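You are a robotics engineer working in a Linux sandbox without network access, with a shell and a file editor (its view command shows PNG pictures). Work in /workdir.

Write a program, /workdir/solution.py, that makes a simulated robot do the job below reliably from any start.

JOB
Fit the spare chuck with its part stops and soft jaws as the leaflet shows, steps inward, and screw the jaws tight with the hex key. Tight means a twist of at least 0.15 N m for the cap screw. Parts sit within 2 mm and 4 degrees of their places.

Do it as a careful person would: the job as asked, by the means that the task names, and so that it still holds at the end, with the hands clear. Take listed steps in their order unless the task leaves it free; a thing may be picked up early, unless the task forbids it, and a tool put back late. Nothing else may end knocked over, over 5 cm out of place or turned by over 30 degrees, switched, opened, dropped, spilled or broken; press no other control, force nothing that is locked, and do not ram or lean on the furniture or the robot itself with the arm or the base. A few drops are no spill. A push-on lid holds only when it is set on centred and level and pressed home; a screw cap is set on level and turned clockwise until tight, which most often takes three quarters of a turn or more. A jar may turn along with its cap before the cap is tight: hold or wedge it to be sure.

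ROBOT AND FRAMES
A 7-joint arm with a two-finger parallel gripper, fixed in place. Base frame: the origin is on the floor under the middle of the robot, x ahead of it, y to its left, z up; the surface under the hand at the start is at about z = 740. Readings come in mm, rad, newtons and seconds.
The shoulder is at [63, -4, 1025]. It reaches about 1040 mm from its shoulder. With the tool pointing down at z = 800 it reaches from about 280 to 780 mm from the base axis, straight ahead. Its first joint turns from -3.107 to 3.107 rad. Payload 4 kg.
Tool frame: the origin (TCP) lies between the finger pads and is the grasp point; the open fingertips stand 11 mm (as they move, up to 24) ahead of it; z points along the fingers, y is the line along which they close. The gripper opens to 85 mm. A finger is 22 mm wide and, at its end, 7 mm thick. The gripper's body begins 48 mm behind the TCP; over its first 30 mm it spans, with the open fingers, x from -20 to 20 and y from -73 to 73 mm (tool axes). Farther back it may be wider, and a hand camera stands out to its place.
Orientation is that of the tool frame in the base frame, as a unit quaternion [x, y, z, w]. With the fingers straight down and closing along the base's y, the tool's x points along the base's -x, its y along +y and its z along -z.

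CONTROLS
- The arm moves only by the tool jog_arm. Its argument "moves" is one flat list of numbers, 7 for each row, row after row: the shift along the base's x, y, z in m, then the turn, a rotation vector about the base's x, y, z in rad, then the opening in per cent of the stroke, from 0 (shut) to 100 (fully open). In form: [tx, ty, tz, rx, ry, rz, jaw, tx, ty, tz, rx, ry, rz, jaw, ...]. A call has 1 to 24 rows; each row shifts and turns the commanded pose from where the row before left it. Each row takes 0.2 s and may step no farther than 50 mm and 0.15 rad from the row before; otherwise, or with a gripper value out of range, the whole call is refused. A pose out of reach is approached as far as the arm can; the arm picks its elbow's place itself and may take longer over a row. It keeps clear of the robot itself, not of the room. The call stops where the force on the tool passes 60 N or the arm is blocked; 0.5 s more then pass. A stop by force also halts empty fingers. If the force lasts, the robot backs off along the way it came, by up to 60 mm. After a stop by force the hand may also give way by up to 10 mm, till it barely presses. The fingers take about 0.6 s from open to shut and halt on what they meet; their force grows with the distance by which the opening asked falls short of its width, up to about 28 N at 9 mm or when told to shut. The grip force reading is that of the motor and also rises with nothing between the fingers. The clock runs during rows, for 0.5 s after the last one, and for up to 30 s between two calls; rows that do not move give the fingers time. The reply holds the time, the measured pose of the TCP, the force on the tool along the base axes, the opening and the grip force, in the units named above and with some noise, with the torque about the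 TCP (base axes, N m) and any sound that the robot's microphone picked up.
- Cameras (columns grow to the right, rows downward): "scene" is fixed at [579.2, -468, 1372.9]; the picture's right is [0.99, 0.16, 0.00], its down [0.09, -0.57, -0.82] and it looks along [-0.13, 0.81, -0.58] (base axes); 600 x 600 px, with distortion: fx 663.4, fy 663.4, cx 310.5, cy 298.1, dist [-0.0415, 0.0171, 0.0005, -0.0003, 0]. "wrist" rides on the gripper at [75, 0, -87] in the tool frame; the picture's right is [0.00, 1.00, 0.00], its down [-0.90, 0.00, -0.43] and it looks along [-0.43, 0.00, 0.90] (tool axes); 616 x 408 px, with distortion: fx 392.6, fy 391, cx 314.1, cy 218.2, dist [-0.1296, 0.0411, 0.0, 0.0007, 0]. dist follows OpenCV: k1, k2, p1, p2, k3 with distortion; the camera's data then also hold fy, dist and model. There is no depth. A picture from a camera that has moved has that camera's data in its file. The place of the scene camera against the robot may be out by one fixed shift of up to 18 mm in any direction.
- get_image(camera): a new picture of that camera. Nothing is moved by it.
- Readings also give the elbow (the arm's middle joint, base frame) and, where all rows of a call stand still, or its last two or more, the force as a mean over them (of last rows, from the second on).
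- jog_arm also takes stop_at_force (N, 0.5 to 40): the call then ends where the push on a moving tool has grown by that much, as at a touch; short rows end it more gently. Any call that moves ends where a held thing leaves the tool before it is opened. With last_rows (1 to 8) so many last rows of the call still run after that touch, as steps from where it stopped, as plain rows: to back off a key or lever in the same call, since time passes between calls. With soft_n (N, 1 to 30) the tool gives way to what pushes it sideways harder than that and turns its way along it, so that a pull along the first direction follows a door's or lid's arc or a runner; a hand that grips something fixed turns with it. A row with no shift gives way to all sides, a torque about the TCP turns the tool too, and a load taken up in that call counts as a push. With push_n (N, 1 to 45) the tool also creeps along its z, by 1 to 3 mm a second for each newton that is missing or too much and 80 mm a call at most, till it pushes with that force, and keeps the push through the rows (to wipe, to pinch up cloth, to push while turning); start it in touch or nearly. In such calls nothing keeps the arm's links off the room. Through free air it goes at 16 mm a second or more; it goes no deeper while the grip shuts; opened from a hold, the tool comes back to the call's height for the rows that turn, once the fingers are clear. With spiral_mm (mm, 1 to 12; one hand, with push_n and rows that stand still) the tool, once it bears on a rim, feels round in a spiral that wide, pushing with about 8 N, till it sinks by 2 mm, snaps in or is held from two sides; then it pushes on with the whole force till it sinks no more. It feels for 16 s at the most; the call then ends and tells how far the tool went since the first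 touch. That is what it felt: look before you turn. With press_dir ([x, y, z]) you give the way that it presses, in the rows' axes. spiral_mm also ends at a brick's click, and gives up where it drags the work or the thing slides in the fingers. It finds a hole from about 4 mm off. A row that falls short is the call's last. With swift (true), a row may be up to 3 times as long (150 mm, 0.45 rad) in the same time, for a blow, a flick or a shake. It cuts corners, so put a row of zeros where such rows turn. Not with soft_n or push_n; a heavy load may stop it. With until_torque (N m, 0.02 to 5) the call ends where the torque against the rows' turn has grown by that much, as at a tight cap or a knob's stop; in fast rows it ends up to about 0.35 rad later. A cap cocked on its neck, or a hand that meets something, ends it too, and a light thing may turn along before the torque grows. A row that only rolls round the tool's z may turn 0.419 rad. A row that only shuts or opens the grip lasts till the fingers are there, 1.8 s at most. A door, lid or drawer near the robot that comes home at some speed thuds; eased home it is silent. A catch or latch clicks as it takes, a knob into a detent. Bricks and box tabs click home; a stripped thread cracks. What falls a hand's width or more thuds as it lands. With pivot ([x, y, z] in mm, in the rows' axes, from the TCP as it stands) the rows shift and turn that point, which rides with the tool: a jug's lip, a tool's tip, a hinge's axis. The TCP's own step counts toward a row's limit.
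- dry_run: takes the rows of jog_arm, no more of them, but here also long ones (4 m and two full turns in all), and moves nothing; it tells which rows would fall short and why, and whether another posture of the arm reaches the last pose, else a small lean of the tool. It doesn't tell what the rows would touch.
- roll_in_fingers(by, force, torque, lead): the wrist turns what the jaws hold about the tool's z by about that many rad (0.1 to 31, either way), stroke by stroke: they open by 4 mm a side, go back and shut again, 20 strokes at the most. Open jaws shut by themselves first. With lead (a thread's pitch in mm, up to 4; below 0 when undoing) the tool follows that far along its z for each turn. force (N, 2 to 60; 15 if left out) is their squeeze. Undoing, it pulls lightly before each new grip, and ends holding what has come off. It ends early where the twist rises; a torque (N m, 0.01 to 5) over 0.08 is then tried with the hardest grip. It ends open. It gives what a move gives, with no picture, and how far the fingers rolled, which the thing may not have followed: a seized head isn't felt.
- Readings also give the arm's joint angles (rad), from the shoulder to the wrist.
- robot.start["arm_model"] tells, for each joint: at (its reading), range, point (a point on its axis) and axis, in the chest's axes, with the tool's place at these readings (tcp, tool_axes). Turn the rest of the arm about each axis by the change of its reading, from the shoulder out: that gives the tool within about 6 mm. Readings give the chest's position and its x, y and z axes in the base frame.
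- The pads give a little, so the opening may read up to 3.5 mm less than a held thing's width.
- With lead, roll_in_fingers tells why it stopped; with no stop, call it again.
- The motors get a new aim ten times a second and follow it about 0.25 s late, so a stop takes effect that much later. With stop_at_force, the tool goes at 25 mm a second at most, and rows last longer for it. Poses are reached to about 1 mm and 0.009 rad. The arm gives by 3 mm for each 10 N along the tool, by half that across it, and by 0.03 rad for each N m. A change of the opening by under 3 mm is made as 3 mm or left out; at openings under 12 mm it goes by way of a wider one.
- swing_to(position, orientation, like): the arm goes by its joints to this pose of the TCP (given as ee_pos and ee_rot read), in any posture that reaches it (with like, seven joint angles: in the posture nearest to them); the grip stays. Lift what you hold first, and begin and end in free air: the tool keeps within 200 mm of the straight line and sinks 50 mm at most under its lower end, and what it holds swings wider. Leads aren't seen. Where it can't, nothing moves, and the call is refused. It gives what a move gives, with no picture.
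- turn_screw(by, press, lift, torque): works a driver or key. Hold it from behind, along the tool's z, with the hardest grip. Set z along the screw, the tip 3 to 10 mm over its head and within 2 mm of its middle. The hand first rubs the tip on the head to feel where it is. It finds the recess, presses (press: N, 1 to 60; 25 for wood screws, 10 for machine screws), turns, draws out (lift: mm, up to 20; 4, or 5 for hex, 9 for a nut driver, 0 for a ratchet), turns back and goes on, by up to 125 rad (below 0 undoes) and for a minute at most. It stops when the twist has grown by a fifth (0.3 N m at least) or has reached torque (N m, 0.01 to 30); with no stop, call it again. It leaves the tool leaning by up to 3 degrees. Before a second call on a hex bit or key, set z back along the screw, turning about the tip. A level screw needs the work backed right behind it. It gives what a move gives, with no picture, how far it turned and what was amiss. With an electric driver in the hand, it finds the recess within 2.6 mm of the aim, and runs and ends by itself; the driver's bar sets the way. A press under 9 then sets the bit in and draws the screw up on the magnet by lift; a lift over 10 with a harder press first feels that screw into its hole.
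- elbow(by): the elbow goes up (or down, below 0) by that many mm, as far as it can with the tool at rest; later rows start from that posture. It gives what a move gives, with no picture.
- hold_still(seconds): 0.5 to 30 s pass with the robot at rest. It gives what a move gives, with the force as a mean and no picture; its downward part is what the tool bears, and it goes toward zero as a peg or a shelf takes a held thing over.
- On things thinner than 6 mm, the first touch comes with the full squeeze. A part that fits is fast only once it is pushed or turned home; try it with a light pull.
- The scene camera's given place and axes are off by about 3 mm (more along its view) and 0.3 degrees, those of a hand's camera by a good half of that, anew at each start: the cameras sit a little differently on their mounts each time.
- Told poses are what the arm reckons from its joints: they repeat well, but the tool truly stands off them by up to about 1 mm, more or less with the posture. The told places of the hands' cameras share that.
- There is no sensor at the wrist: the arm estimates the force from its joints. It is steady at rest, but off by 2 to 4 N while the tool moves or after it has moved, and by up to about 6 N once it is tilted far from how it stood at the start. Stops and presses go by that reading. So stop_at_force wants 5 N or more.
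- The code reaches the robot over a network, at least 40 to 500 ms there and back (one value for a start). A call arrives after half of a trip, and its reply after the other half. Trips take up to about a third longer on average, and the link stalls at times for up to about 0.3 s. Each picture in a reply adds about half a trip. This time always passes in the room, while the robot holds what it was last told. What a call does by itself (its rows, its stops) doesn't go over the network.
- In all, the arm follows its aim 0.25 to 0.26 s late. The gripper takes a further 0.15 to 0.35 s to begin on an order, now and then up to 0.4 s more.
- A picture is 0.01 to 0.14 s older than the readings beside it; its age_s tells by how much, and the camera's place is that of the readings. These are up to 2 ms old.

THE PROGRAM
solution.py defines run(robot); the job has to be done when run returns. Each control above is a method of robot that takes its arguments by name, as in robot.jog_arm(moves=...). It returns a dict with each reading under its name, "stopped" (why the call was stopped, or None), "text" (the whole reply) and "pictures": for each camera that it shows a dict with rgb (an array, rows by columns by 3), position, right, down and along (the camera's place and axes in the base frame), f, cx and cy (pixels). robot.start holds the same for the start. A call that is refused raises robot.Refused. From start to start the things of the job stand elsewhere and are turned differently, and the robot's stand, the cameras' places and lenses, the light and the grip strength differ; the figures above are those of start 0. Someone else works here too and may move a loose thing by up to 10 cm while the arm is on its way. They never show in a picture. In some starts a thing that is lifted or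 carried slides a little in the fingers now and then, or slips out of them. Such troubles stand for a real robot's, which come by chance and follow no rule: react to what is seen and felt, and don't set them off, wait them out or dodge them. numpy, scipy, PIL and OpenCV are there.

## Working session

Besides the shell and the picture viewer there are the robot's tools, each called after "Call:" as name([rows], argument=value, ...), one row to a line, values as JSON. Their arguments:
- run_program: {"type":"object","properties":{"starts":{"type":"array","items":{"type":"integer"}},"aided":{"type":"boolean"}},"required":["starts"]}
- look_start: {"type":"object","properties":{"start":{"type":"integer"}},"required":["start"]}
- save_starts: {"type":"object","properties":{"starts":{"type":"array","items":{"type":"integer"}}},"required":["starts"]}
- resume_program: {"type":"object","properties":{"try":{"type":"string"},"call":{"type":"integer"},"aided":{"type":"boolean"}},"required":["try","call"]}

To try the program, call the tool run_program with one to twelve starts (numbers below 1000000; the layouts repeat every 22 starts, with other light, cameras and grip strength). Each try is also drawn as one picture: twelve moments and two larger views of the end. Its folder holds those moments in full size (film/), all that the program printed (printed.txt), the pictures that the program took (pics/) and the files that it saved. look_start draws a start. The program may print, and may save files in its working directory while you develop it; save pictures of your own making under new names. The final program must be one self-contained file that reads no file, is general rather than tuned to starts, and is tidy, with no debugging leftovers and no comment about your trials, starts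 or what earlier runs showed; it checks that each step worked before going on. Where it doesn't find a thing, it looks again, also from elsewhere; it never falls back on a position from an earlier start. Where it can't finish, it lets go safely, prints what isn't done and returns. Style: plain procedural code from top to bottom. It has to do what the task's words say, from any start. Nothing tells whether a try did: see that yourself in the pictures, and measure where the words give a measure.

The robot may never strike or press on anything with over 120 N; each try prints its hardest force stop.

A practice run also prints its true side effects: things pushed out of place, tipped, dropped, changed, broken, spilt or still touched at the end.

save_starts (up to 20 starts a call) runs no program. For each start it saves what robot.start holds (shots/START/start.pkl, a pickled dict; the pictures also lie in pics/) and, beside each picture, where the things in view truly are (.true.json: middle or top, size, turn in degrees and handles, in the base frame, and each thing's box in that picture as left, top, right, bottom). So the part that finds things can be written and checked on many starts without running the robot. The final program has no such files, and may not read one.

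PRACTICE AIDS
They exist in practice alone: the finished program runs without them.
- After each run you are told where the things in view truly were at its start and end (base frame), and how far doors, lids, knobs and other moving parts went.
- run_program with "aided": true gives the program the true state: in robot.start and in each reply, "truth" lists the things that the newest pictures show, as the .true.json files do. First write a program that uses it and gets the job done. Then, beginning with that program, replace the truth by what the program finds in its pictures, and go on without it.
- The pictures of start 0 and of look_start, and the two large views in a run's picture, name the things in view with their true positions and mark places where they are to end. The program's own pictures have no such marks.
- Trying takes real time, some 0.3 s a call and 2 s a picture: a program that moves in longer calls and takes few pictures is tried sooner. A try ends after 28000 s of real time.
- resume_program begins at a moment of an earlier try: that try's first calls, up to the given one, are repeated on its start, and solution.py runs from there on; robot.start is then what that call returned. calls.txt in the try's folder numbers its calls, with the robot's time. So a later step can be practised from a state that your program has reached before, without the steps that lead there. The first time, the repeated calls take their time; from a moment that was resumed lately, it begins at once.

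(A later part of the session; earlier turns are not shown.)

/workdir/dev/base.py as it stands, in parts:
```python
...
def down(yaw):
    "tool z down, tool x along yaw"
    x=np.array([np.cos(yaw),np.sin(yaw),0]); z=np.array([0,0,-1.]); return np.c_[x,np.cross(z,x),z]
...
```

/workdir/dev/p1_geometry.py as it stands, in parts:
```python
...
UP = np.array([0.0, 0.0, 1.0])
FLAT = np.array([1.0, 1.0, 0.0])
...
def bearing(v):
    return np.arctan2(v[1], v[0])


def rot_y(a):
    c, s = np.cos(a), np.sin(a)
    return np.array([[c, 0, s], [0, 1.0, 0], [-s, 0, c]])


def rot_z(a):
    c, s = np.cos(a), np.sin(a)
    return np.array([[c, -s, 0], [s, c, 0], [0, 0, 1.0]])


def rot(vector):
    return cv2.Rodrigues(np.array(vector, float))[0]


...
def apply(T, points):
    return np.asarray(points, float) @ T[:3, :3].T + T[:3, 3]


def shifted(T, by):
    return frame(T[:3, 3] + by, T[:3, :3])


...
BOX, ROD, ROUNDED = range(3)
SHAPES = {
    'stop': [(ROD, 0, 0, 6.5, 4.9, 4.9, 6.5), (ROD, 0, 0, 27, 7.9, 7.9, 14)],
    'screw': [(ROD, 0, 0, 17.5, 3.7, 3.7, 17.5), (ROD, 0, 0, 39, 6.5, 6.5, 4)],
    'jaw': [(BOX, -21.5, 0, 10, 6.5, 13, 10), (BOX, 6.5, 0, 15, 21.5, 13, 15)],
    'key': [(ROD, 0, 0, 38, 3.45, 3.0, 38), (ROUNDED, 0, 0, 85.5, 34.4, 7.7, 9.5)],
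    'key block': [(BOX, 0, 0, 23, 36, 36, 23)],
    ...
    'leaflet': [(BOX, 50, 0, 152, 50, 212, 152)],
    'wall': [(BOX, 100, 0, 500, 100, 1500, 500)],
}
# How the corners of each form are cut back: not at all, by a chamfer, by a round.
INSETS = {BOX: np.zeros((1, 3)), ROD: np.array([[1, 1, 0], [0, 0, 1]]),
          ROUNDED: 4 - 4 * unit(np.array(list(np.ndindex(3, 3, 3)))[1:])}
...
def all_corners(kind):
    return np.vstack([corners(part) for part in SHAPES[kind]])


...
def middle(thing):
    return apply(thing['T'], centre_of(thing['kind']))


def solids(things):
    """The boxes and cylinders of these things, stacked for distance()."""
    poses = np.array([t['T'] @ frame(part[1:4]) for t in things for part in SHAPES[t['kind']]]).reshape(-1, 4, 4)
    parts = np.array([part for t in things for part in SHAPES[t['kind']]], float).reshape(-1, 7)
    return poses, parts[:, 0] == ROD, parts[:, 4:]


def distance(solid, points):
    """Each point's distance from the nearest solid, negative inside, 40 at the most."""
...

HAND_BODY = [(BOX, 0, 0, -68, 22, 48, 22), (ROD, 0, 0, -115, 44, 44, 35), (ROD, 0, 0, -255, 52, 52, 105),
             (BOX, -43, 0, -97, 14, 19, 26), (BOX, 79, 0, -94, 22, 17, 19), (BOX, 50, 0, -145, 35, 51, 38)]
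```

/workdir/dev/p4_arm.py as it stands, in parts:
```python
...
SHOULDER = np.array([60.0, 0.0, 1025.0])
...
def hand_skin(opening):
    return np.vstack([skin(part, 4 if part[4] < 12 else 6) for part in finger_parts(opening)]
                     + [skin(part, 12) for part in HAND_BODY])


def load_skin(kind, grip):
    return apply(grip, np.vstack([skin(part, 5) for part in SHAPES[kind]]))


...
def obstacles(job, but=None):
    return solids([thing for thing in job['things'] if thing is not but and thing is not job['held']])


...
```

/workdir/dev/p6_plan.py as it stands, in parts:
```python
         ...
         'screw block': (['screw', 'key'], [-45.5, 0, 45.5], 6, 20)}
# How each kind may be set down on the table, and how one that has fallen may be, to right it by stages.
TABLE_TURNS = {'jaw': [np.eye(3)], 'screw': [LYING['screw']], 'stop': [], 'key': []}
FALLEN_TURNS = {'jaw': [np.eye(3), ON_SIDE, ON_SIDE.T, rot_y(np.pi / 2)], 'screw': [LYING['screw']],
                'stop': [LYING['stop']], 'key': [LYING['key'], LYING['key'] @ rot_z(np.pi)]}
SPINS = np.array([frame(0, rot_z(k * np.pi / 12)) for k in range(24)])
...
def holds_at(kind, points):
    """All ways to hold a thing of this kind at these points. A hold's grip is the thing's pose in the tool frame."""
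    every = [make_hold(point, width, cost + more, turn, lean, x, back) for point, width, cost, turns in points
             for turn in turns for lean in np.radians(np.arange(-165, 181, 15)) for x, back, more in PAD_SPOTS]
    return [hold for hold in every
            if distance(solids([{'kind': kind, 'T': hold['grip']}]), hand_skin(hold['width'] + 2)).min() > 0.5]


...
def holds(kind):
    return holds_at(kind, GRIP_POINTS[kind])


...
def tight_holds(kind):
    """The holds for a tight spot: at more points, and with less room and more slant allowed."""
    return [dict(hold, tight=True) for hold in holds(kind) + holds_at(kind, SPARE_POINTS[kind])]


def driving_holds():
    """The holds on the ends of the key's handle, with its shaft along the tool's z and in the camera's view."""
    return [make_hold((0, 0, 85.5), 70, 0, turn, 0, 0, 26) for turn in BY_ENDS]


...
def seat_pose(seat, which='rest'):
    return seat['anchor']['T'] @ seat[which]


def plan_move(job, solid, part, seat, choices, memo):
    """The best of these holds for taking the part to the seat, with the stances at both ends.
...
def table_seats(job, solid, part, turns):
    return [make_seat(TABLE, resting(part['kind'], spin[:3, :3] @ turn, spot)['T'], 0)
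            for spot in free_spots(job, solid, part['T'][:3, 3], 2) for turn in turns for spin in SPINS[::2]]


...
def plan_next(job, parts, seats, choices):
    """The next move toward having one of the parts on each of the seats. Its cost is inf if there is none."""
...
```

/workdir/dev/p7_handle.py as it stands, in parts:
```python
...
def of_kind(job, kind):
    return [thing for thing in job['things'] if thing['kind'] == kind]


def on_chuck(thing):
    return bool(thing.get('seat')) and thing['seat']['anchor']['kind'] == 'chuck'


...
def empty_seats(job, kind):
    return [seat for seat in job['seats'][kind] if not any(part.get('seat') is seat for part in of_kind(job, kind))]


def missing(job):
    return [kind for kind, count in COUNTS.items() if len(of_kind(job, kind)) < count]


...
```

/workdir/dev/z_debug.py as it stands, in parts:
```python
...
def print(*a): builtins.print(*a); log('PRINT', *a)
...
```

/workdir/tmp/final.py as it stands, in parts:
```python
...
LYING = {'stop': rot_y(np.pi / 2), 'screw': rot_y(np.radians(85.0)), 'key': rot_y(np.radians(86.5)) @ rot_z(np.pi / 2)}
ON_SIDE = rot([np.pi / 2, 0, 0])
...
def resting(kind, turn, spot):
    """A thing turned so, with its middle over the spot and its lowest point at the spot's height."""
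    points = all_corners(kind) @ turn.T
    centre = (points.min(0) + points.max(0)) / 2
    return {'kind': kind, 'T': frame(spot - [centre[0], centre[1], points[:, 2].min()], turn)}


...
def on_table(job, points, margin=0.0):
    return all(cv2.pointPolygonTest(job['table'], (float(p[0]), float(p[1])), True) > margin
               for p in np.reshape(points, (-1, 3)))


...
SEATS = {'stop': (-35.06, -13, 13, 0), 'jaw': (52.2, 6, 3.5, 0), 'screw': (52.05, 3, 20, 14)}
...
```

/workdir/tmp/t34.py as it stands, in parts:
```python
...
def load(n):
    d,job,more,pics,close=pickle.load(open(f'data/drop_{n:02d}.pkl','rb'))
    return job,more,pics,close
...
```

Call:
run_program(starts=[61,62,63,64,65,66,67,70,73,74], aided=true)

```text
start 61: the program ran to its end; ended at 1934 s after 798 calls; force stops 0; side effects: none; picture: runs/031_start61/film.png
truly, at the start (base frame, mm): part stop middle [378.0, 576.0, 760.0], turned -171.0 degrees; soft jaw middle [310.0, 563.0, 755.0], turned -119.0 degrees; part stop middle [257.0, 440.0, 760.0], turned -81.0 degrees; soft jaw middle [490.0, 571.0, 755.0], turned -146.0 degrees; part stop middle [522.0, 403.0, 772.0], turned -15.0 degrees; soft jaw middle [273.0, 347.0, 755.0], turned -3.0 degrees; cap screw middle [638.0, 200.0, 745.0], turned 34.0 degrees; cap screw middle [453.0, 308.0, 745.0], turned -96.0 degrees; cap screw middle [724.0, 87.0, 745.0], turned -178.0 degrees; screw block middle [544.0, 191.0, 753.0], turned -45.0 degrees; hex key middle [664.0, 336.0, 793.0], turned -18.0 degrees; key block middle [664.0, 336.0, 763.0], turned -18.0 degrees
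truly, at the end (base frame, mm): part stop middle [465.0, 422.0, 808.0], turned -140.0 degrees; soft jaw middle [380.0, 445.0, 822.0], turned 165.0 degrees; part stop middle [406.0, 407.0, 808.0], turned 96.0 degrees; soft jaw middle [445.0, 380.0, 822.0], turned -75.0 degrees; part stop middle [422.0, 465.0, 808.0], turned 107.0 degrees; soft jaw middle [469.0, 469.0, 822.0], turned 45.0 degrees; cap screw middle [468.0, 468.0, 818.0], turned 112.0 degrees; cap screw middle [445.0, 381.0, 818.0], turned -134.0 degrees; cap screw middle [381.0, 445.0, 818.0], turned -179.0 degrees; screw block middle [544.0, 191.0, 753.0], turned -45.0 degrees; stop block middle [191.0, 544.0, 751.0], turned -45.0 degrees; hex key middle [664.0, 336.0, 793.0], turned -18.0 degrees; key block middle [664.0, 336.0, 763.0], turned -18.0 degrees
trouble: the jaw slipped
trouble: the screw slipped
trouble: the key has shifted in the fingers
done

start 62: the program ran to its end; ended at 1784 s after 861 calls; force stops 0; side effects: none; picture: runs/031_start62/film.png
truly, at the start (base frame, mm): part stop middle [829.0, 400.0, 760.0], turned -42.0 degrees; soft jaw middle [675.0, 352.0, 755.0], turned 150.0 degrees; part stop middle [756.0, 422.0, 760.0], turned -121.0 degrees; soft jaw middle [502.0, 352.0, 755.0], turned 62.0 degrees; part stop middle [472.0, 497.0, 760.0], turned 168.0 degrees; soft jaw middle [516.0, 207.0, 755.0], turned 144.0 degrees; cap screw middle [724.0, -33.0, 745.0], turned -91.0 degrees; cap screw middle [647.0, -18.0, 745.0], turned 27.0 degrees; cap screw middle [504.0, -133.0, 745.0], turned -18.0 degrees; stop block middle [570.0, 400.0, 751.0], turned -90.0 degrees
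truly, at the end (base frame, mm): part stop middle [677.0, 180.0, 808.0], turned -103.0 degrees; soft jaw middle [634.0, 104.0, 822.0], turned -120.0 degrees; part stop middle [625.0, 150.0, 808.0], turned 86.0 degrees; soft jaw middle [713.0, 150.0, 822.0], turned 0.0 degrees; part stop middle [678.0, 119.0, 808.0], turned 138.0 degrees; soft jaw middle [634.0, 195.0, 822.0], turned 120.0 degrees; cap screw middle [634.0, 105.0, 818.0], turned 53.0 degrees; cap screw middle [712.0, 150.0, 818.0], turned 76.0 degrees; cap screw middle [634.0, 195.0, 818.0], turned 112.0 degrees; screw block middle [570.0, -100.0, 753.0], turned -90.0 degrees; hex key middle [703.0, -159.0, 793.0], turned -58.0 degrees; stop block middle [570.0, 400.0, 751.0], turned -90.0 degrees; key block middle [703.0, -159.0, 763.0], turned -58.0 degrees
trouble: the screw slipped
trouble: the key has shifted in the fingers
trouble: the key has shifted in the fingers
trouble: the key slipped
done

start 63: the program ran to its end; ended at 1388 s after 642 calls; force stops 0; side effects: none; picture: runs/031_start63/film.png
truly, at the start (base frame, mm): part stop middle [656.0, 322.0, 760.0], turned -149.0 degrees; soft jaw middle [545.0, 238.0, 755.0], turned -142.0 degrees; part stop middle [517.0, 148.0, 760.0], turned -166.0 degrees; soft jaw middle [686.0, 268.0, 755.0], turned -161.0 degrees; part stop middle [660.0, 413.0, 760.0], turned 76.0 degrees; soft jaw middle [710.0, 454.0, 755.0], turned -69.0 degrees; cap screw middle [510.0, -4.0, 745.0], turned 123.0 degrees; cap screw middle [530.0, 66.0, 745.0], turned -146.0 degrees; cap screw middle [658.0, -228.0, 745.0], turned -180.0 degrees; screw block middle [570.0, -150.0, 753.0], turned -90.0 degrees; hex key middle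 [703.0, -120.0, 793.0], turned -110.0 degrees
truly, at the end (base frame, mm): part stop middle [625.0, 100.0, 808.0], turned -106.0 degrees; soft jaw middle [634.0, 146.0, 822.0], turned 120.0 degrees; part stop middle [678.0, 130.0, 808.0], turned -107.0 degrees; soft jaw middle [634.0, 54.0, 822.0], turned -120.0 degrees; part stop middle [678.0, 70.0, 808.0], turned 90.0 degrees; soft jaw middle [713.0, 100.0, 822.0], turned -1.0 degrees; cap screw middle [634.0, 145.0, 818.0], turned 94.0 degrees; cap screw middle [712.0, 100.0, 818.0], turned -142.0 degrees; cap screw middle [634.0, 55.0, 818.0], turned 130.0 degrees; hex key middle [703.0, -120.0, 793.0], turned -110.0 degrees; screw block middle [570.0, -150.0, 753.0], turned -90.0 degrees; key block middle [703.0, -120.0, 763.0], turned -110.0 degrees; stop block middle [570.0, 350.0, 751.0], turned -90.0 degrees; leaflet middle [877.0, 207.0, 873.0], turned -88.0 degrees
done

start 64: the program ran to its end; ended at 1290 s after 646 calls; force stops 0; side effects: none; picture: runs/031_start64/film.png
truly, at the start (base frame, mm): part stop middle [528.0, 172.0, 760.0], turned -20.0 degrees; soft jaw middle [701.0, 321.0, 755.0], turned 6.0 degrees; part stop middle [626.0, 336.0, 760.0], turned 37.0 degrees; soft jaw middle [672.0, 538.0, 755.0], turned 117.0 degrees; part stop middle [468.0, 385.0, 760.0], turned 147.0 degrees; soft jaw middle [556.0, 518.0, 755.0], turned -20.0 degrees; cap screw middle [484.0, 63.0, 745.0], turned 180.0 degrees; cap screw middle [612.0, 6.0, 745.0], turned -98.0 degrees; cap screw middle [599.0, -204.0, 745.0], turned 148.0 degrees; hex key middle [704.0, -64.0, 793.0], turned -59.0 degrees; screw block middle [570.0, -100.0, 753.0], turned -90.0 degrees
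truly, at the end (base frame, mm): part stop middle [677.0, 119.0, 808.0], turned -112.0 degrees; soft jaw middle [634.0, 104.0, 822.0], turned -120.0 degrees; part stop middle [678.0, 180.0, 808.0], turned -40.0 degrees; soft jaw middle [634.0, 196.0, 822.0], turned 120.0 degrees; part stop middle [625.0, 150.0, 808.0], turned 105.0 degrees; soft jaw middle [713.0, 150.0, 822.0], turned 0.0 degrees; cap screw middle [634.0, 105.0, 818.0], turned 129.0 degrees; cap screw middle [634.0, 195.0, 818.0], turned 78.0 degrees; cap screw middle [712.0, 150.0, 818.0], turned -106.0 degrees; hex key middle [705.0, -63.0, 794.0], turned -59.0 degrees; screw block middle [570.0, -100.0, 753.0], turned -90.0 degrees; key block middle [704.0, -64.0, 763.0], turned -59.0 degrees; stop block middle [570.0, 400.0, 751.0], turned -90.0 degrees
done

start 65: the program ran to its end; ended at 1453 s after 760 calls; force stops 0; side effects: none; picture: runs/031_start65/film.png
truly, at the start (base frame, mm): part stop middle [524.0, 109.0, 760.0], turned -142.0 degrees; soft jaw middle [494.0, 198.0, 755.0], turned -15.0 degrees; part stop middle [646.0, 272.0, 760.0], turned 172.0 degrees; soft jaw middle [772.0, 196.0, 755.0], turned 179.0 degrees; part stop middle [469.0, 367.0, 760.0], turned 106.0 degrees; soft jaw middle [756.0, 459.0, 755.0], turned -174.0 degrees; cap screw middle [551.0, -48.0, 745.0], turned -50.0 degrees; cap screw middle [673.0, -300.0, 745.0], turned 168.0 degrees; cap screw middle [481.0, 89.0, 745.0], turned 136.0 degrees; stop block middle [570.0, 300.0, 751.0], turned -90.0 degrees
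truly, at the end (base frame, mm): part stop middle [678.0, 19.0, 808.0], turned -157.0 degrees; soft jaw middle [713.0, 50.0, 822.0], turned 0.0 degrees; part stop middle [625.0, 50.0, 808.0], turned -98.0 degrees; soft jaw middle [634.0, 96.0, 822.0], turned 120.0 degrees; part stop middle [678.0, 80.0, 808.0], turned 166.0 degrees; soft jaw middle [634.0, 4.0, 822.0], turned -120.0 degrees; cap screw middle [634.0, 5.0, 818.0], turned -175.0 degrees; cap screw middle [634.0, 95.0, 818.0], turned 131.0 degrees; cap screw middle [712.0, 50.0, 818.0], turned -166.0 degrees; screw block middle [569.0, -200.0, 753.0], turned -91.0 degrees; stop block middle [570.0, 300.0, 751.0], turned -90.0 degrees; hex key middle [782.0, -152.0, 793.0], turned -89.0 degrees; key block middle [782.0, -152.0, 763.0], turned -89.0 degrees
trouble: the key has shifted in the fingers
done

start 66: the program ran to its end; ended at 1554 s after 729 calls; force stops 0; side effects: none; picture: runs/031_start66/film.png
truly, at the start (base frame, mm): part stop middle [428.0, 301.0, 760.0], turned -2.0 degrees; soft jaw middle [418.0, 507.0, 755.0], turned -5.0 degrees; part stop middle [461.0, 181.0, 760.0], turned 134.0 degrees; soft jaw middle [305.0, 325.0, 755.0], turned 65.0 degrees; part stop middle [488.0, 407.0, 760.0], turned 87.0 degrees; soft jaw middle [622.0, 421.0, 755.0], turned 132.0 degrees; cap screw middle [572.0, 44.0, 745.0], turned -33.0 degrees; cap screw middle [720.0, 164.0, 745.0], turned 86.0 degrees; cap screw middle [489.0, 213.0, 745.0], turned -165.0 degrees; screw block middle [686.0, 50.0, 753.0], turned -45.0 degrees
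truly, at the end (base frame, mm): part stop middle [607.0, 281.0, 808.0], turned -33.0 degrees; soft jaw middle [586.0, 239.0, 822.0], turned -75.0 degrees; part stop middle [564.0, 324.0, 808.0], turned 90.0 degrees; soft jaw middle [610.0, 327.0, 822.0], turned 45.0 degrees; part stop middle [548.0, 265.0, 808.0], turned -81.0 degrees; soft jaw middle [522.0, 304.0, 822.0], turned 165.0 degrees; cap screw middle [609.0, 327.0, 818.0], turned 87.0 degrees; cap screw middle [522.0, 303.0, 818.0], turned -122.0 degrees; cap screw middle [586.0, 240.0, 818.0], turned -157.0 degrees; stop block middle [332.0, 403.0, 751.0], turned -45.0 degrees; screw block middle [686.0, 50.0, 753.0], turned -45.0 degrees; hex key middle [782.0, 270.0, 793.0], turned -33.0 degrees; key block middle [782.0, 270.0, 763.0], turned -33.0 degrees
trouble: the screw was not caught
done

start 67: the program ran to its end; ended at 10544 s after 4222 calls; force stops 0; side effects: none; picture: runs/031_start67/film.png
truly, at the start (base frame, mm): part stop middle [449.0, 71.0, 760.0], turned 45.0 degrees; soft jaw middle [605.0, 267.0, 755.0], turned 123.0 degrees; part stop middle [528.0, 433.0, 760.0], turned -66.0 degrees; soft jaw middle [389.0, 360.0, 755.0], turned 54.0 degrees; part stop middle [509.0, 380.0, 760.0], turned 175.0 degrees; soft jaw middle [528.0, 5.0, 755.0], turned 171.0 degrees; cap screw middle [590.0, -39.0, 745.0], turned 166.0 degrees; cap screw middle [643.0, -83.0, 745.0], turned -72.0 degrees; cap screw middle [722.0, -142.0, 745.0], turned -10.0 degrees; screw block middle [827.0, -162.0, 753.0], turned -45.0 degrees; stop block middle [474.0, 191.0, 751.0], turned -45.0 degrees
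truly, at the end (base frame, mm): part stop middle [689.0, 53.0, 808.0], turned 10.0 degrees; soft jaw middle [752.0, 115.0, 822.0], turned 45.0 degrees; part stop middle [705.0, 112.0, 808.0], turned -127.0 degrees; soft jaw middle [728.0, 27.0, 822.0], turned -75.0 degrees; part stop middle [748.0, 69.0, 808.0], turned -43.0 degrees; soft jaw middle [663.0, 92.0, 822.0], turned 165.0 degrees; cap screw middle [728.0, 28.0, 826.0], turned -161.0 degrees; cap screw middle [664.0, 91.0, 826.0], turned -120.0 degrees; cap screw middle [751.0, 115.0, 826.0], turned 117.0 degrees; stop block middle [474.0, 191.0, 751.0], turned -45.0 degrees
trouble: the stop slipped
trouble: the stop slipped
trouble: the key slipped
trouble: the fingers met something
trouble: the key or its block is missing
trouble: the fingers met something
trouble: the fingers met something
trouble: the fingers met something
trouble: the fingers met something
trouble: the fingers met something
trouble: the fingers met something
trouble: no straight grip on the key
trouble: no straight grip on the key
trouble: the fingers met something
trouble: the fingers met something
trouble: the fingers met something
trouble: the fingers met something
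trouble: no straight grip on the key
given up: too many troubles
trouble: no clear way for the hand
trouble: the fingers met something
trouble: the fingers met something
trouble: the key does not get back to its block
trouble: the key does not get back to its block
trouble: the key does not get back to its block
trouble: the key does not get back to its block
trouble: the key does not get back to its block
trouble: the fingers met something
trouble: the fingers met something
trouble: the fingers met something
trouble: the fingers met something
trouble: the key does not get back to its block
trouble: the key does not get back to its block
trouble: the key does not get back to its block
trouble: the fingers met something
given up: too many troubles
not done: 3 screws not tight, 1 key not back in its block

start 70: the program ran to its end; ended at 1395 s after 687 calls; force stops 0; side effects: none; picture: runs/031_start70/film.png
truly, at the start (base frame, mm): part stop middle [378.0, 530.0, 760.0], turned 166.0 degrees; soft jaw middle [323.0, 468.0, 755.0], turned 159.0 degrees; part stop middle [253.0, 558.0, 760.0], turned -66.0 degrees; soft jaw middle [336.0, 291.0, 755.0], turned 58.0 degrees; part stop middle [191.0, 465.0, 760.0], turned 121.0 degrees; soft jaw middle [379.0, 211.0, 755.0], turned -171.0 degrees; cap screw middle [617.0, 105.0, 745.0], turned -112.0 degrees; cap screw middle [560.0, 176.0, 745.0], turned 62.0 degrees; cap screw middle [620.0, -44.0, 745.0], turned -108.0 degrees; stop block middle [262.0, 403.0, 751.0], turned -45.0 degrees
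truly, at the end (base frame, mm): part stop middle [536.0, 281.0, 808.0], turned 15.0 degrees; soft jaw middle [515.0, 239.0, 822.0], turned -75.0 degrees; part stop middle [477.0, 265.0, 808.0], turned -35.0 degrees; soft jaw middle [539.0, 327.0, 822.0], turned 45.0 degrees; part stop middle [493.0, 324.0, 808.0], turned 13.0 degrees; soft jaw middle [451.0, 304.0, 822.0], turned 164.0 degrees; cap screw middle [515.0, 240.0, 818.0], turned -120.0 degrees; cap screw middle [452.0, 303.0, 818.0], turned 124.0 degrees; cap screw middle [539.0, 327.0, 818.0], turned 118.0 degrees; stop block middle [262.0, 403.0, 751.0], turned -45.0 degrees; hex key middle [720.0, 179.0, 793.0], turned -76.0 degrees; screw block middle [615.0, 50.0, 753.0], turned -45.0 degrees; key block middle [720.0, 179.0, 763.0], turned -76.0 degrees
done

start 73: the program ran to its end; ended at 1266 s after 689 calls; force stops 0; side effects: none; picture: runs/031_start73/film.png
truly, at the start (base frame, mm): part stop middle [480.0, 222.0, 760.0], turned 174.0 degrees; soft jaw middle [705.0, 377.0, 755.0], turned -3.0 degrees; part stop middle [488.0, 133.0, 760.0], turned 116.0 degrees; soft jaw middle [418.0, 370.0, 755.0], turned 80.0 degrees; part stop middle [659.0, 273.0, 760.0], turned -128.0 degrees; soft jaw middle [465.0, 558.0, 755.0], turned -9.0 degrees; cap screw middle [526.0, 21.0, 745.0], turned -141.0 degrees; cap screw middle [468.0, -132.0, 745.0], turned 168.0 degrees; cap screw middle [574.0, 4.0, 745.0], turned -157.0 degrees; screw block middle [520.0, -100.0, 753.0], turned -90.0 degrees; hex key middle [736.0, 2.0, 793.0], turned -58.0 degrees; key block middle [736.0, 2.0, 763.0], turned -58.0 degrees
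truly, at the end (base frame, mm): part stop middle [575.0, 150.0, 808.0], turned 115.0 degrees; soft jaw middle [584.0, 104.0, 822.0], turned -120.0 degrees; part stop middle [628.0, 180.0, 808.0], turned 43.0 degrees; soft jaw middle [663.0, 150.0, 822.0], turned 0.0 degrees; part stop middle [628.0, 119.0, 808.0], turned 173.0 degrees; soft jaw middle [584.0, 195.0, 822.0], turned 120.0 degrees; cap screw middle [584.0, 195.0, 818.0], turned 71.0 degrees; cap screw middle [662.0, 150.0, 818.0], turned -121.0 degrees; cap screw middle [584.0, 105.0, 818.0], turned 97.0 degrees; screw block middle [520.0, -100.0, 753.0], turned -90.0 degrees; hex key middle [736.0, 2.0, 793.0], turned -58.0 degrees; key block middle [736.0, 2.0, 763.0], turned -58.0 degrees; stop block middle [520.0, 400.0, 751.0], turned -90.0 degrees
trouble: the jaw is not where it was
done

start 74: the program ran to its end; ended at 2224 s after 1102 calls; force stops 0; side effects: none; picture: runs/031_start74/film.png
truly, at the start (base frame, mm): part stop middle [391.0, 584.0, 760.0], turned 25.0 degrees; soft jaw middle [264.0, 756.0, 755.0], turned 164.0 degrees; part stop middle [173.0, 721.0, 760.0], turned -151.0 degrees; soft jaw middle [266.0, 291.0, 755.0], turned 105.0 degrees; part stop middle [445.0, 470.0, 772.0], turned 34.0 degrees; soft jaw middle [306.0, 498.0, 755.0], turned 155.0 degrees; cap screw middle [307.0, 342.0, 745.0], turned -179.0 degrees; cap screw middle [559.0, 5.0, 745.0], turned 153.0 degrees; cap screw middle [605.0, 142.0, 745.0], turned -78.0 degrees; hex key middle [649.0, 273.0, 793.0], turned -48.0 degrees; screw block middle [544.0, 120.0, 753.0], turned -45.0 degrees; key block middle [649.0, 273.0, 763.0], turned -48.0 degrees; leaflet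 middle [715.0, 475.0, 873.0], turned -42.0 degrees
truly, at the end (base frame, mm): part stop middle [407.0, 336.0, 808.0], turned 69.0 degrees; soft jaw middle [468.0, 398.0, 822.0], turned 45.0 degrees; part stop middle [422.0, 395.0, 808.0], turned -123.0 degrees; soft jaw middle [445.0, 310.0, 822.0], turned -75.0 degrees; part stop middle [465.0, 352.0, 808.0], turned 47.0 degrees; soft jaw middle [380.0, 375.0, 822.0], turned 165.0 degrees; cap screw middle [381.0, 374.0, 818.0], turned 149.0 degrees; cap screw middle [445.0, 310.0, 818.0], turned -138.0 degrees; cap screw middle [468.0, 397.0, 818.0], turned -77.0 degrees; hex key middle [649.0, 271.0, 793.0], turned -48.0 degrees; stop block middle [191.0, 474.0, 751.0], turned -45.0 degrees; screw block middle [544.0, 120.0, 753.0], turned -45.0 degrees; key block middle [649.0, 272.0, 763.0], turned -48.0 degrees; leaflet middle [715.0, 475.0, 873.0], turned -42.0 degrees
trouble: the stop slipped
trouble: the stop slipped
trouble: the jaw slipped
trouble: the jaw slipped
trouble: the key slipped
trouble: the key slipped
trouble: the key did not stay in its place
done
```

```bash
cd /workdir; grep -nE "MOVE|LIFT|DRAG|PUT DOWN|PRINT|examined|gone|found" runs/031_start67/log.txt | awk '/MOVE key/{f=1} f' | cut -c1-185 | head -48
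```

```text
509:MOVE key   r928 cost 4.4 w16 hc0 | take c1.5 lean 59 open 30 span 681 | put c1.8 lean 61 open 30 span 693 -> screw block
527:#468 swing_to {'position': [1009.63, -74.13, 931.85]} like [-0.24  1.23 -0.09  0.73 -1.44  0.41 -1.32] REFUSED it found no way there; nothing moved
556:MOVE key   r748 cost 1.1 w70 hc0 | take c1.1 lean 7 open 84 span 709 | put c1.1 lean 7 open 84 span 709 -> hand
575:PRINT trouble: the key slipped
611:  examined key mid [607.83 -49.7  787.75] yaw 171.6 tilt 179.8 score 0.91 TRUE [607.0, -49.0, 787.0] yaw 172.0 tilt 180 z [740.0, 835.0] False
612:  found key mid [607.83 -49.7  787.75] yaw 171.6 tilt 179.8 score 0.91 TRUE [607.0, -49.0, 787.0] yaw 172.0 tilt 180 z [740.0, 835.0]
614:LIFT key   r550 cost 0.5 w16 hc0.5 | take c0.0 lean 0 open 30 span 553 | put c0.0 lean 0 open 30 span 553 -> hand
625:PRINT trouble: the fingers met something
655:  examined key mid [608.18 -49.68 787.67] yaw 171.6 tilt 179.8 score 0.91 TRUE [608.0, -49.0, 787.0] yaw 172.0 tilt 180 z [740.0, 835.0] False
656:  found key mid [608.18 -49.68 787.67] yaw 171.6 tilt 179.8 score 0.91 TRUE [608.0, -49.0, 787.0] yaw 172.0 tilt 180 z [740.0, 835.0]
658:LIFT key   r550 cost 0.8 w16 hc0.7 | take c0.1 lean 15 open 30 span 643 | put c0.1 lean 15 open 30 span 643 -> hand
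671:PUT DOWN key   r551 cost 0.1 w16.1 hc0 | take c0.1 lean 15 open 30.1 span 636 | put c0.1 lean 15 open 30.1 span 636 -> table
674:PRINT in put_down the key slipped
675:PRINT trouble: the key or its block is missing
697:  examined key mid [561.14 240.32 787.55] yaw -11.6 tilt 179.9 score 0.97 TRUE [561.0, 241.0, 787.0] yaw 168.0 tilt 180 z [740.0, 835.0] False
698:  found key mid [561.14 240.32 787.55] yaw -11.6 tilt 179.9 score 0.97 TRUE [561.0, 241.0, 787.0] yaw 168.0 tilt 180 z [740.0, 835.0]
700:LIFT key   r556 cost 0.5 w16 hc0.5 | take c0.0 lean 0 open 30 span 559 | put c0.0 lean 0 open 30 span 559 -> hand
709:PRINT trouble: the fingers met something
734:  examined key mid [561.38 240.51 787.86] yaw -11.6 tilt 179.8 score 0.96 TRUE [561.0, 241.0, 787.0] yaw 168.0 tilt 180 z [740.0, 835.0] False
735:  found key mid [561.38 240.51 787.86] yaw -11.6 tilt 179.8 score 0.96 TRUE [561.0, 241.0, 787.0] yaw 168.0 tilt 180 z [740.0, 835.0]
737:LIFT key   r556 cost 0.5 w16 hc0.5 | take c0.0 lean 0 open 30 span 559 | put c0.0 lean 0 open 30 span 559 -> hand
748:PRINT trouble: the fingers met something
773:  examined key mid [560.58 240.23 787.59] yaw 168.4 tilt 179.8 score 0.98 TRUE [560.0, 241.0, 787.0] yaw 168.0 tilt 180 z [740.0, 835.0] False
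774:  found key mid [560.58 240.23 787.59] yaw 168.4 tilt 179.8 score 0.98 TRUE [560.0, 241.0, 787.0] yaw 168.0 tilt 180 z [740.0, 835.0]
776:LIFT key   r555 cost 0.8 w16 hc0.7 | take c0.1 lean 15 open 30 span 633 | put c0.1 lean 15 open 30 span 633 -> hand
789:PUT DOWN key   r555 cost 0.1 w16.1 hc0 | take c0.1 lean 15 open 30.1 span 561 | put c0.1 lean 15 open 30.1 span 561 -> table
819:  examined key mid [426.29 341.15 787.73] yaw 168.2 tilt 179.9 score 0.98 False
820:  found key mid [426.29 341.15 787.73] yaw 168.2 tilt 179.9 score 0.98
822:LIFT key   r501 cost 0.5 w16 hc0.5 | take c0.0 lean 0 open 30 span 504 | put c0.0 lean 0 open 30 span 504 -> hand
833:PRINT trouble: the fingers met something
855:  examined key mid [426.29 341.21 787.61] yaw -11.7 tilt 179.8 score 0.99 False
856:  found key mid [426.29 341.21 787.61] yaw -11.7 tilt 179.8 score 0.99
858:LIFT key   r501 cost 0.5 w16 hc0.5 | take c0.0 lean 0 open 30 span 504 | put c0.0 lean 0 open 30 span 504 -> hand
867:PRINT trouble: the fingers met something
889:  examined key mid [425.6  340.94 787.47] yaw -11.7 tilt 179.8 score 0.99 TRUE [425.0, 341.0, 787.0] yaw 168.0 tilt 180 z [740.0, 835.0] False
890:  found key mid [425.6  340.94 787.47] yaw -11.7 tilt 179.8 score 0.99 TRUE [425.0, 341.0, 787.0] yaw 168.0 tilt 180 z [740.0, 835.0]
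892:LIFT key   r500 cost 0.8 w16 hc0.7 | take c0.1 lean 15 open 30 span 456 | put c0.1 lean 15 open 30 span 456 -> hand
905:PUT DOWN key   r500 cost 0.1 w16.1 hc0 | take c0.1 lean 15 open 30.1 span 430 | put c0.1 lean 15 open 30.1 span 430 -> table
935:  examined key mid [387.63 337.31 787.66] yaw -11.8 tilt 179.8 score 0.98 TRUE [387.0, 338.0, 787.0] yaw 168.0 tilt 180 z [740.0, 835.0] False
936:  found key mid [387.63 337.31 787.66] yaw -11.8 tilt 179.8 score 0.98 TRUE [387.0, 338.0, 787.0] yaw 168.0 tilt 180 z [740.0, 835.0]
938:LIFT key   r470 cost 0.5 w16 hc0.5 | take c0.0 lean 0 open 30 span 474 | put c0.0 lean 0 open 30 span 474 -> hand
947:PRINT trouble: the fingers met something
969:  examined key mid [386.5  337.41 787.46] yaw -11.8 tilt 179.9 score 0.96 TRUE [386.0, 338.0, 787.0] yaw 168.0 tilt 180 z [740.0, 835.0] False
970:  found key mid [386.5  337.41 787.46] yaw -11.8 tilt 179.9 score 0.96 TRUE [386.0, 338.0, 787.0] yaw 168.0 tilt 180 z [740.0, 835.0]
972:LIFT key   r470 cost 0.5 w16 hc0.5 | take c0.0 lean 0 open 30 span 473 | put c0.0 lean 0 open 30 span 473 -> hand
983:PRINT trouble: the fingers met something
1005:  examined key mid [386.47 337.46 787.6 ] yaw 168.3 tilt 179.9 score 0.97 TRUE [386.0, 338.0, 787.0] yaw 168.0 tilt 180 z [740.0, 835.0] False
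1006:  found key mid [386.47 337.46 787.6 ] yaw 168.3 tilt 179.9 score 0.97 TRUE [386.0, 338.0, 787.0] yaw 168.0 tilt 180 z [740.0, 835.0]
```

View /workdir/runs/031_start67/film.png

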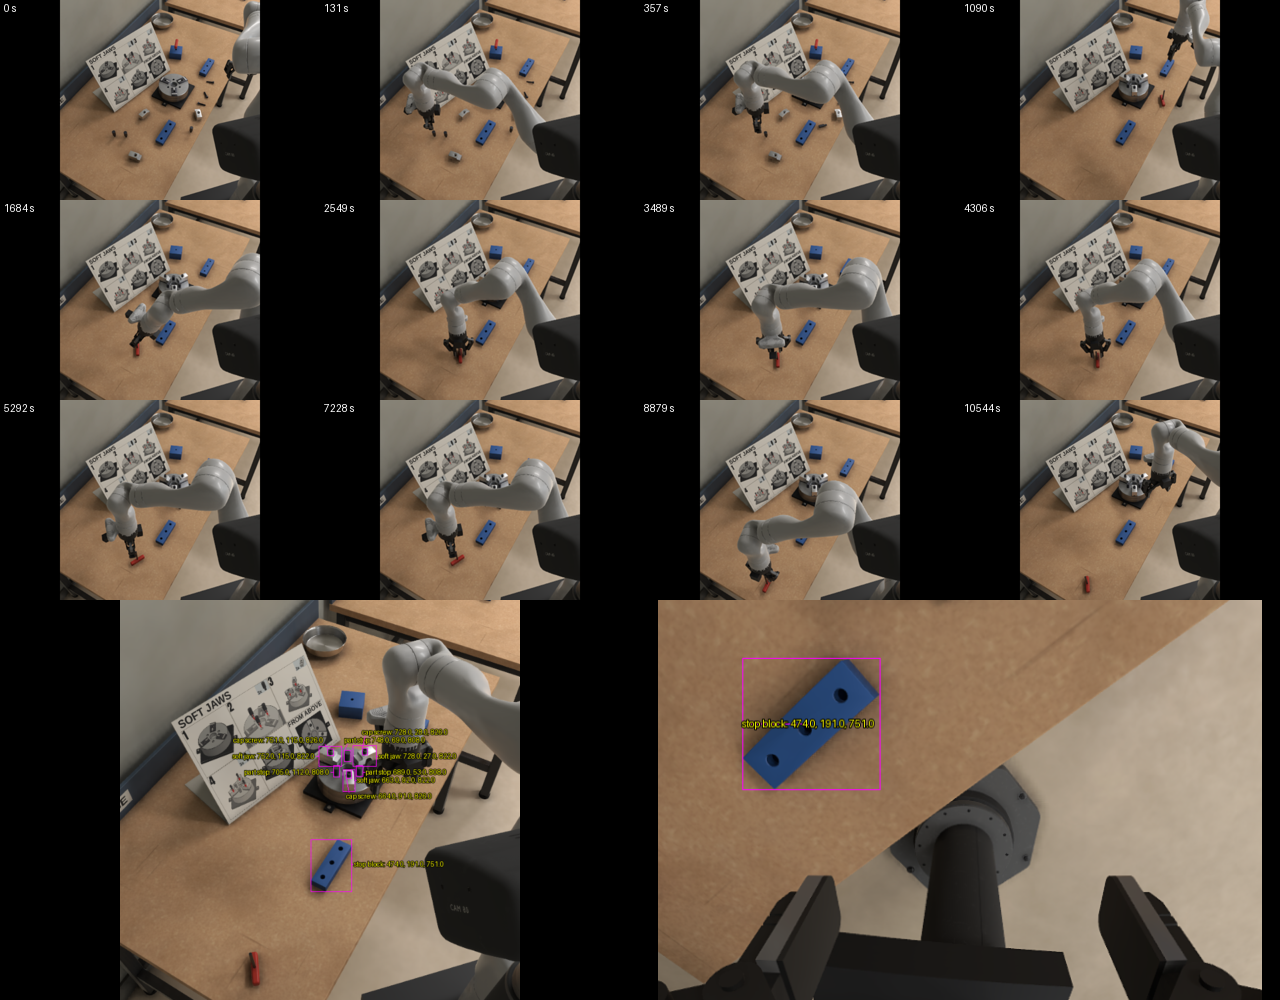

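```bash
cd /workdir; python - <<'EOF'
p='dev/p1_geometry.py'; s=open(p).read()
s=s.replace("""

HAND_BODY = [(BOX, 0, 0, -68, 22, 48, 22), (ROD, 0, 0, -115, 44, 44, 35), (ROD, 0, 0, -255, 52, 52, 105),
             (BOX, -43, 0, -97, 14, 19, 26), (BOX, 79, 0, -94, 22, 17, 19), (BOX, 50, 0, -145, 35, 51, 38)]
""","")
s=s.replace("""    'wall': [(BOX, 100, 0, 500, 100, 1500, 500)],
""","""    'wall': [(BOX, 100, 0, 500, 100, 1500, 500)],
    'hand': [(BOX, 0, 0, -68, 22, 48, 22), (ROD, 0, 0, -115, 44, 44, 35), (ROD, 0, 0, -255, 52, 52, 105),
             (BOX, -43, 0, -97, 14, 19, 26), (BOX, 79, 0, -94, 22, 17, 19), (BOX, 50, 0, -145, 35, 51, 38)],
""")
open(p,'w').write(s)
p='dev/p4_arm.py'; s=open(p).read()
s=s.replace("for part in HAND_BODY]","for part in SHAPES['hand']]")
open(p,'w').write(s)
p='dev/p6_plan.py'; s=open(p).read()
s=s.replace("""    return [hold for hold in every
            if distance(solids([{'kind': kind, 'T': hold['grip']}]), hand_skin(hold['width'] + 2)).min() > 0.5]
""","""    body = solids([{'kind': 'hand', 'T': np.eye(4)}])
    return [hold for hold in every if distance(body, load_skin(kind, hold['grip'])).min() > 4
            and distance(solids([{'kind': kind, 'T': hold['grip']}]), hand_skin(hold['width'] + 2)).min() > 0.5]
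""")
s=s.replace("""# How each kind may be set down on the table, and how one that has fallen may be, to right it by stages.
""","""# How each kind may be set down on the table, and how one that has fallen may be, to right it by stages.
# A key that stands on its handle is let go tipped, so that it lies down.
TIPPED = [rot([side * 3 * np.pi / 4, 0, 0]) for side in (1, -1)]
""")
s=s.replace("'key': [LYING['key'], LYING['key'] @ rot_z(np.pi)]}","'key': [LYING['key'], LYING['key'] @ rot_z(np.pi)] + TIPPED}")
open(p,'w').write(s)
EOF
tail -5 dev/p1_geometry.py
cat > tmp/t67.py <<'EOF'
exec(open('/workdir/tmp/lib.py').read())
# every resting pose on open table: how many moves until seated / in hand?
rng=np.random.default_rng(int(sys.argv[1]))
POSES={'key':{'handstand':rot_y(np.pi),'lying':LYING['key'],'on end':rot_y(np.radians(67))},
 'stop':{'headstand':rot_y(np.pi),'lying':LYING['stop']},'screw':{'headstand':rot_y(np.pi),'lying':LYING['screw'],'tip':np.eye(3)},
 'jaw':{'back':rot_y(np.pi),'back2':rot([np.pi,0,0]),'side':ON_SIDE,'side2':ON_SIDE.T,'end':rot_y(np.pi/2),'nose':rot_y(-np.pi/2)}}
for d in sys.argv[2:]:
  fs=sorted(glob.glob(d+'/job_*.pkl'),key=lambda f:int(f.split('_')[-1][:-4]))
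  for kind,poses in POSES.items():
    for f in fs:
        job=pickle.load(open(f,'rb'))
        left=[k for k in SEATS if empty_seats(job,k)]
        if job['held'] is None and (left[:1] or ['key'])[0]==kind and not missing(job): break
    p=[p for p in of_kind(job,kind) if not on_chuck(p)][0]
    for name,R in poses.items():
        while True:
            t=resting(kind,rot_z(rng.uniform(0,7))@R,apply(job['chuck']['T'],[rng.uniform(-200,100),rng.uniform(-300,300),-61]))
            if distance(obstacles(job,p),apply(t['T'],all_corners(kind))).min()>25 and on_table(job,middle(t),20) and np.linalg.norm((middle(t)-SHOULDER)[:2])<800: break
        p.update(T=t['T'],seat=None,fallen=True); job['held']=None
        seats,choices=([None],driving_holds()) if kind=='key' else (empty_seats(job,kind),holds(kind)); out=[]; t0=time.time()
        for n in range(6):
            m=plan_next(job,[p],seats,choices)
            if m['cost']==np.inf:
                l=plan_move(job,obstacles(job,p),p,None,tight_holds(kind),{})
                if l['cost']==np.inf: out.append('NOGRIP'); break
                h=l['hold']; p.update(grip=h['grip'],point=h['point'],width=h['width'],T=shifted(p['T'],45*UP)); job['held']=p
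                m=plan_next(job,[p],seats,choices); out.append('lift')
                if m['cost']==np.inf:
                    out.append('asis'); s=table_seats(job,obstacles(job),p,[p['T'][:3,:3]]); s=min(s,key=lambda s:plan_move(job,obstacles(job),p,s,[],{})['cost']); p['T']=seat_pose(s); job['held']=None; continue
                job['held']=None
            if any(m['seat'] is s for s in seats): out.append('OK'); break
            T=seat_pose(m['seat']); table=m['seat']['anchor']['kind']=='table'
            out.append(f"{m['seat']['anchor']['kind']}({np.degrees(np.arccos(T[2,2])):.0f})")
            if kind=='key' and T[2,2]<-0.5: T=resting('key',rot_z(bearing(T[:3,2]))@LYING['key'],apply(T,[0,0,50])*FLAT+job['top']*UP)['T']
            p.update(T=T,seat=None if table else m['seat'],fallen=table)
        print(d[-7:],kind,name,round(np.linalg.norm((middle(t)-SHOULDER)[:2])),' '.join(out),round(time.time()-t0),'' if out[-1]=='OK' else '<<<<<<',flush=True)
EOF
(OMP_NUM_THREADS=1 python tmp/t67.py 1 runs/031_start67 runs/031_start62 > tmp/o1.txt 2>&1 &  OMP_NUM_THREADS=1 python tmp/t67.py 2 runs/031_start74 runs/028_start59 > tmp/o2.txt 2>&1; wait); cat tmp/o1.txt tmp/o2.txt
```

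```text
    tip = finger_tip(opening)
    # half width, from and to outward of the pad's face, from and to behind the tip
    boxes = [(11, 0, 7.6, 0, 38), (9, 7.5, 14.5, 9, 39), (12, 14, 22, 31, 44), (14, 14, 33, 42, 70 + tip), (19.5, 1, 14, 38, 70 + tip)]
    return [(BOX, 0, side * (opening + y0 + y1) / 2, tip - (z0 + z1) / 2, x, (y1 - y0) / 2, (z1 - z0) / 2)
            for side in (1, -1) for x, y0, y1, z0, z1 in boxes]
start67 key handstand 587 table(135) screw block(7) OK 6 
start67 key lying 466 screw block(7) OK 3 
start67 key on end 553 screw block(7) OK 3 
start67 stop headstand 543 lift asis lift asis lift asis lift asis lift asis lift asis 13 <<<<<<
start67 stop lying 800 OK 4 
start67 screw headstand 398 table(85) OK 6 
start67 screw lying 554 OK 1 
start67 screw tip 761 OK 0 
start67 jaw back 521 table(90) OK 4 
start67 jaw back2 664 table(90) OK 5 
start67 jaw side 736 lift table(90) OK 5 
start67 jaw side2 733 table(90) table(0) OK 9 
start67 jaw end 361 OK 0 
start67 jaw nose 741 OK 0 
start62 key handstand 663 table(135) key block(0) OK 7 
start62 key lying 768 table(86) key block(0) OK 8 
start62 key on end 596 key block(0) OK 3 
start62 stop headstand 577 lift asis lift asis lift asis lift asis lift asis lift asis 12 <<<<<<
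start62 stop lying 754 OK 5 
start62 screw headstand 702 table(85) OK 7 
start62 screw lying 676 OK 1 
start62 screw tip 778 OK 0 
start62 jaw back 452 table(90) OK 10 
start62 jaw back2 539 table(90) OK 10 
start62 jaw side 736 table(90) table(0) OK 10 
start62 jaw side2 551 OK 0 
start62 jaw end 516 OK 0 
start62 jaw nose 792 OK 0 
start74 key handstand 363 table(135) key block(0) OK 6 
start74 key lying 385 key block(0) OK 4 
start74 key on end 612 key block(0) OK 3 
start74 stop headstand 426 lift asis lift asis lift asis lift asis lift asis lift asis 13 <<<<<<
start74 stop lying 618 table(90) OK 7 
start74 screw headstand 376 table(85) OK 7 
start74 screw lying 617 OK 1 
start74 screw tip 444 OK 0 
start74 jaw back 387 table(90) OK 9 
start74 jaw back2 381 table(90) OK 9 
start74 jaw side 395 table(90) OK 5 
start74 jaw side2 449 table(0) OK 5 
start74 jaw end 387 OK 0 
start74 jaw nose 362 OK 0 
start59 key handstand 440 table(135) screw block(7) OK 7 
start59 key lying 690 screw block(7) OK 3 
start59 key on end 628 screw block(7) OK 3 
start59 stop headstand 663 lift asis lift asis lift asis lift asis lift asis lift asis 16 <<<<<<
start59 stop lying 435 OK 1 
start59 screw headstand 686 table(85) OK 8 
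start59 screw lying 537 OK 2 
start59 screw tip 685 OK 0 
start59 jaw back 687 table(90) OK 5 
start59 jaw back2 610 table(90) OK 4 
start59 jaw side 492 OK 0 
start59 jaw side2 449 table(0) OK 6 
start59 jaw end 439 OK 0 
start59 jaw nose 660 lift asis OK 3 
```

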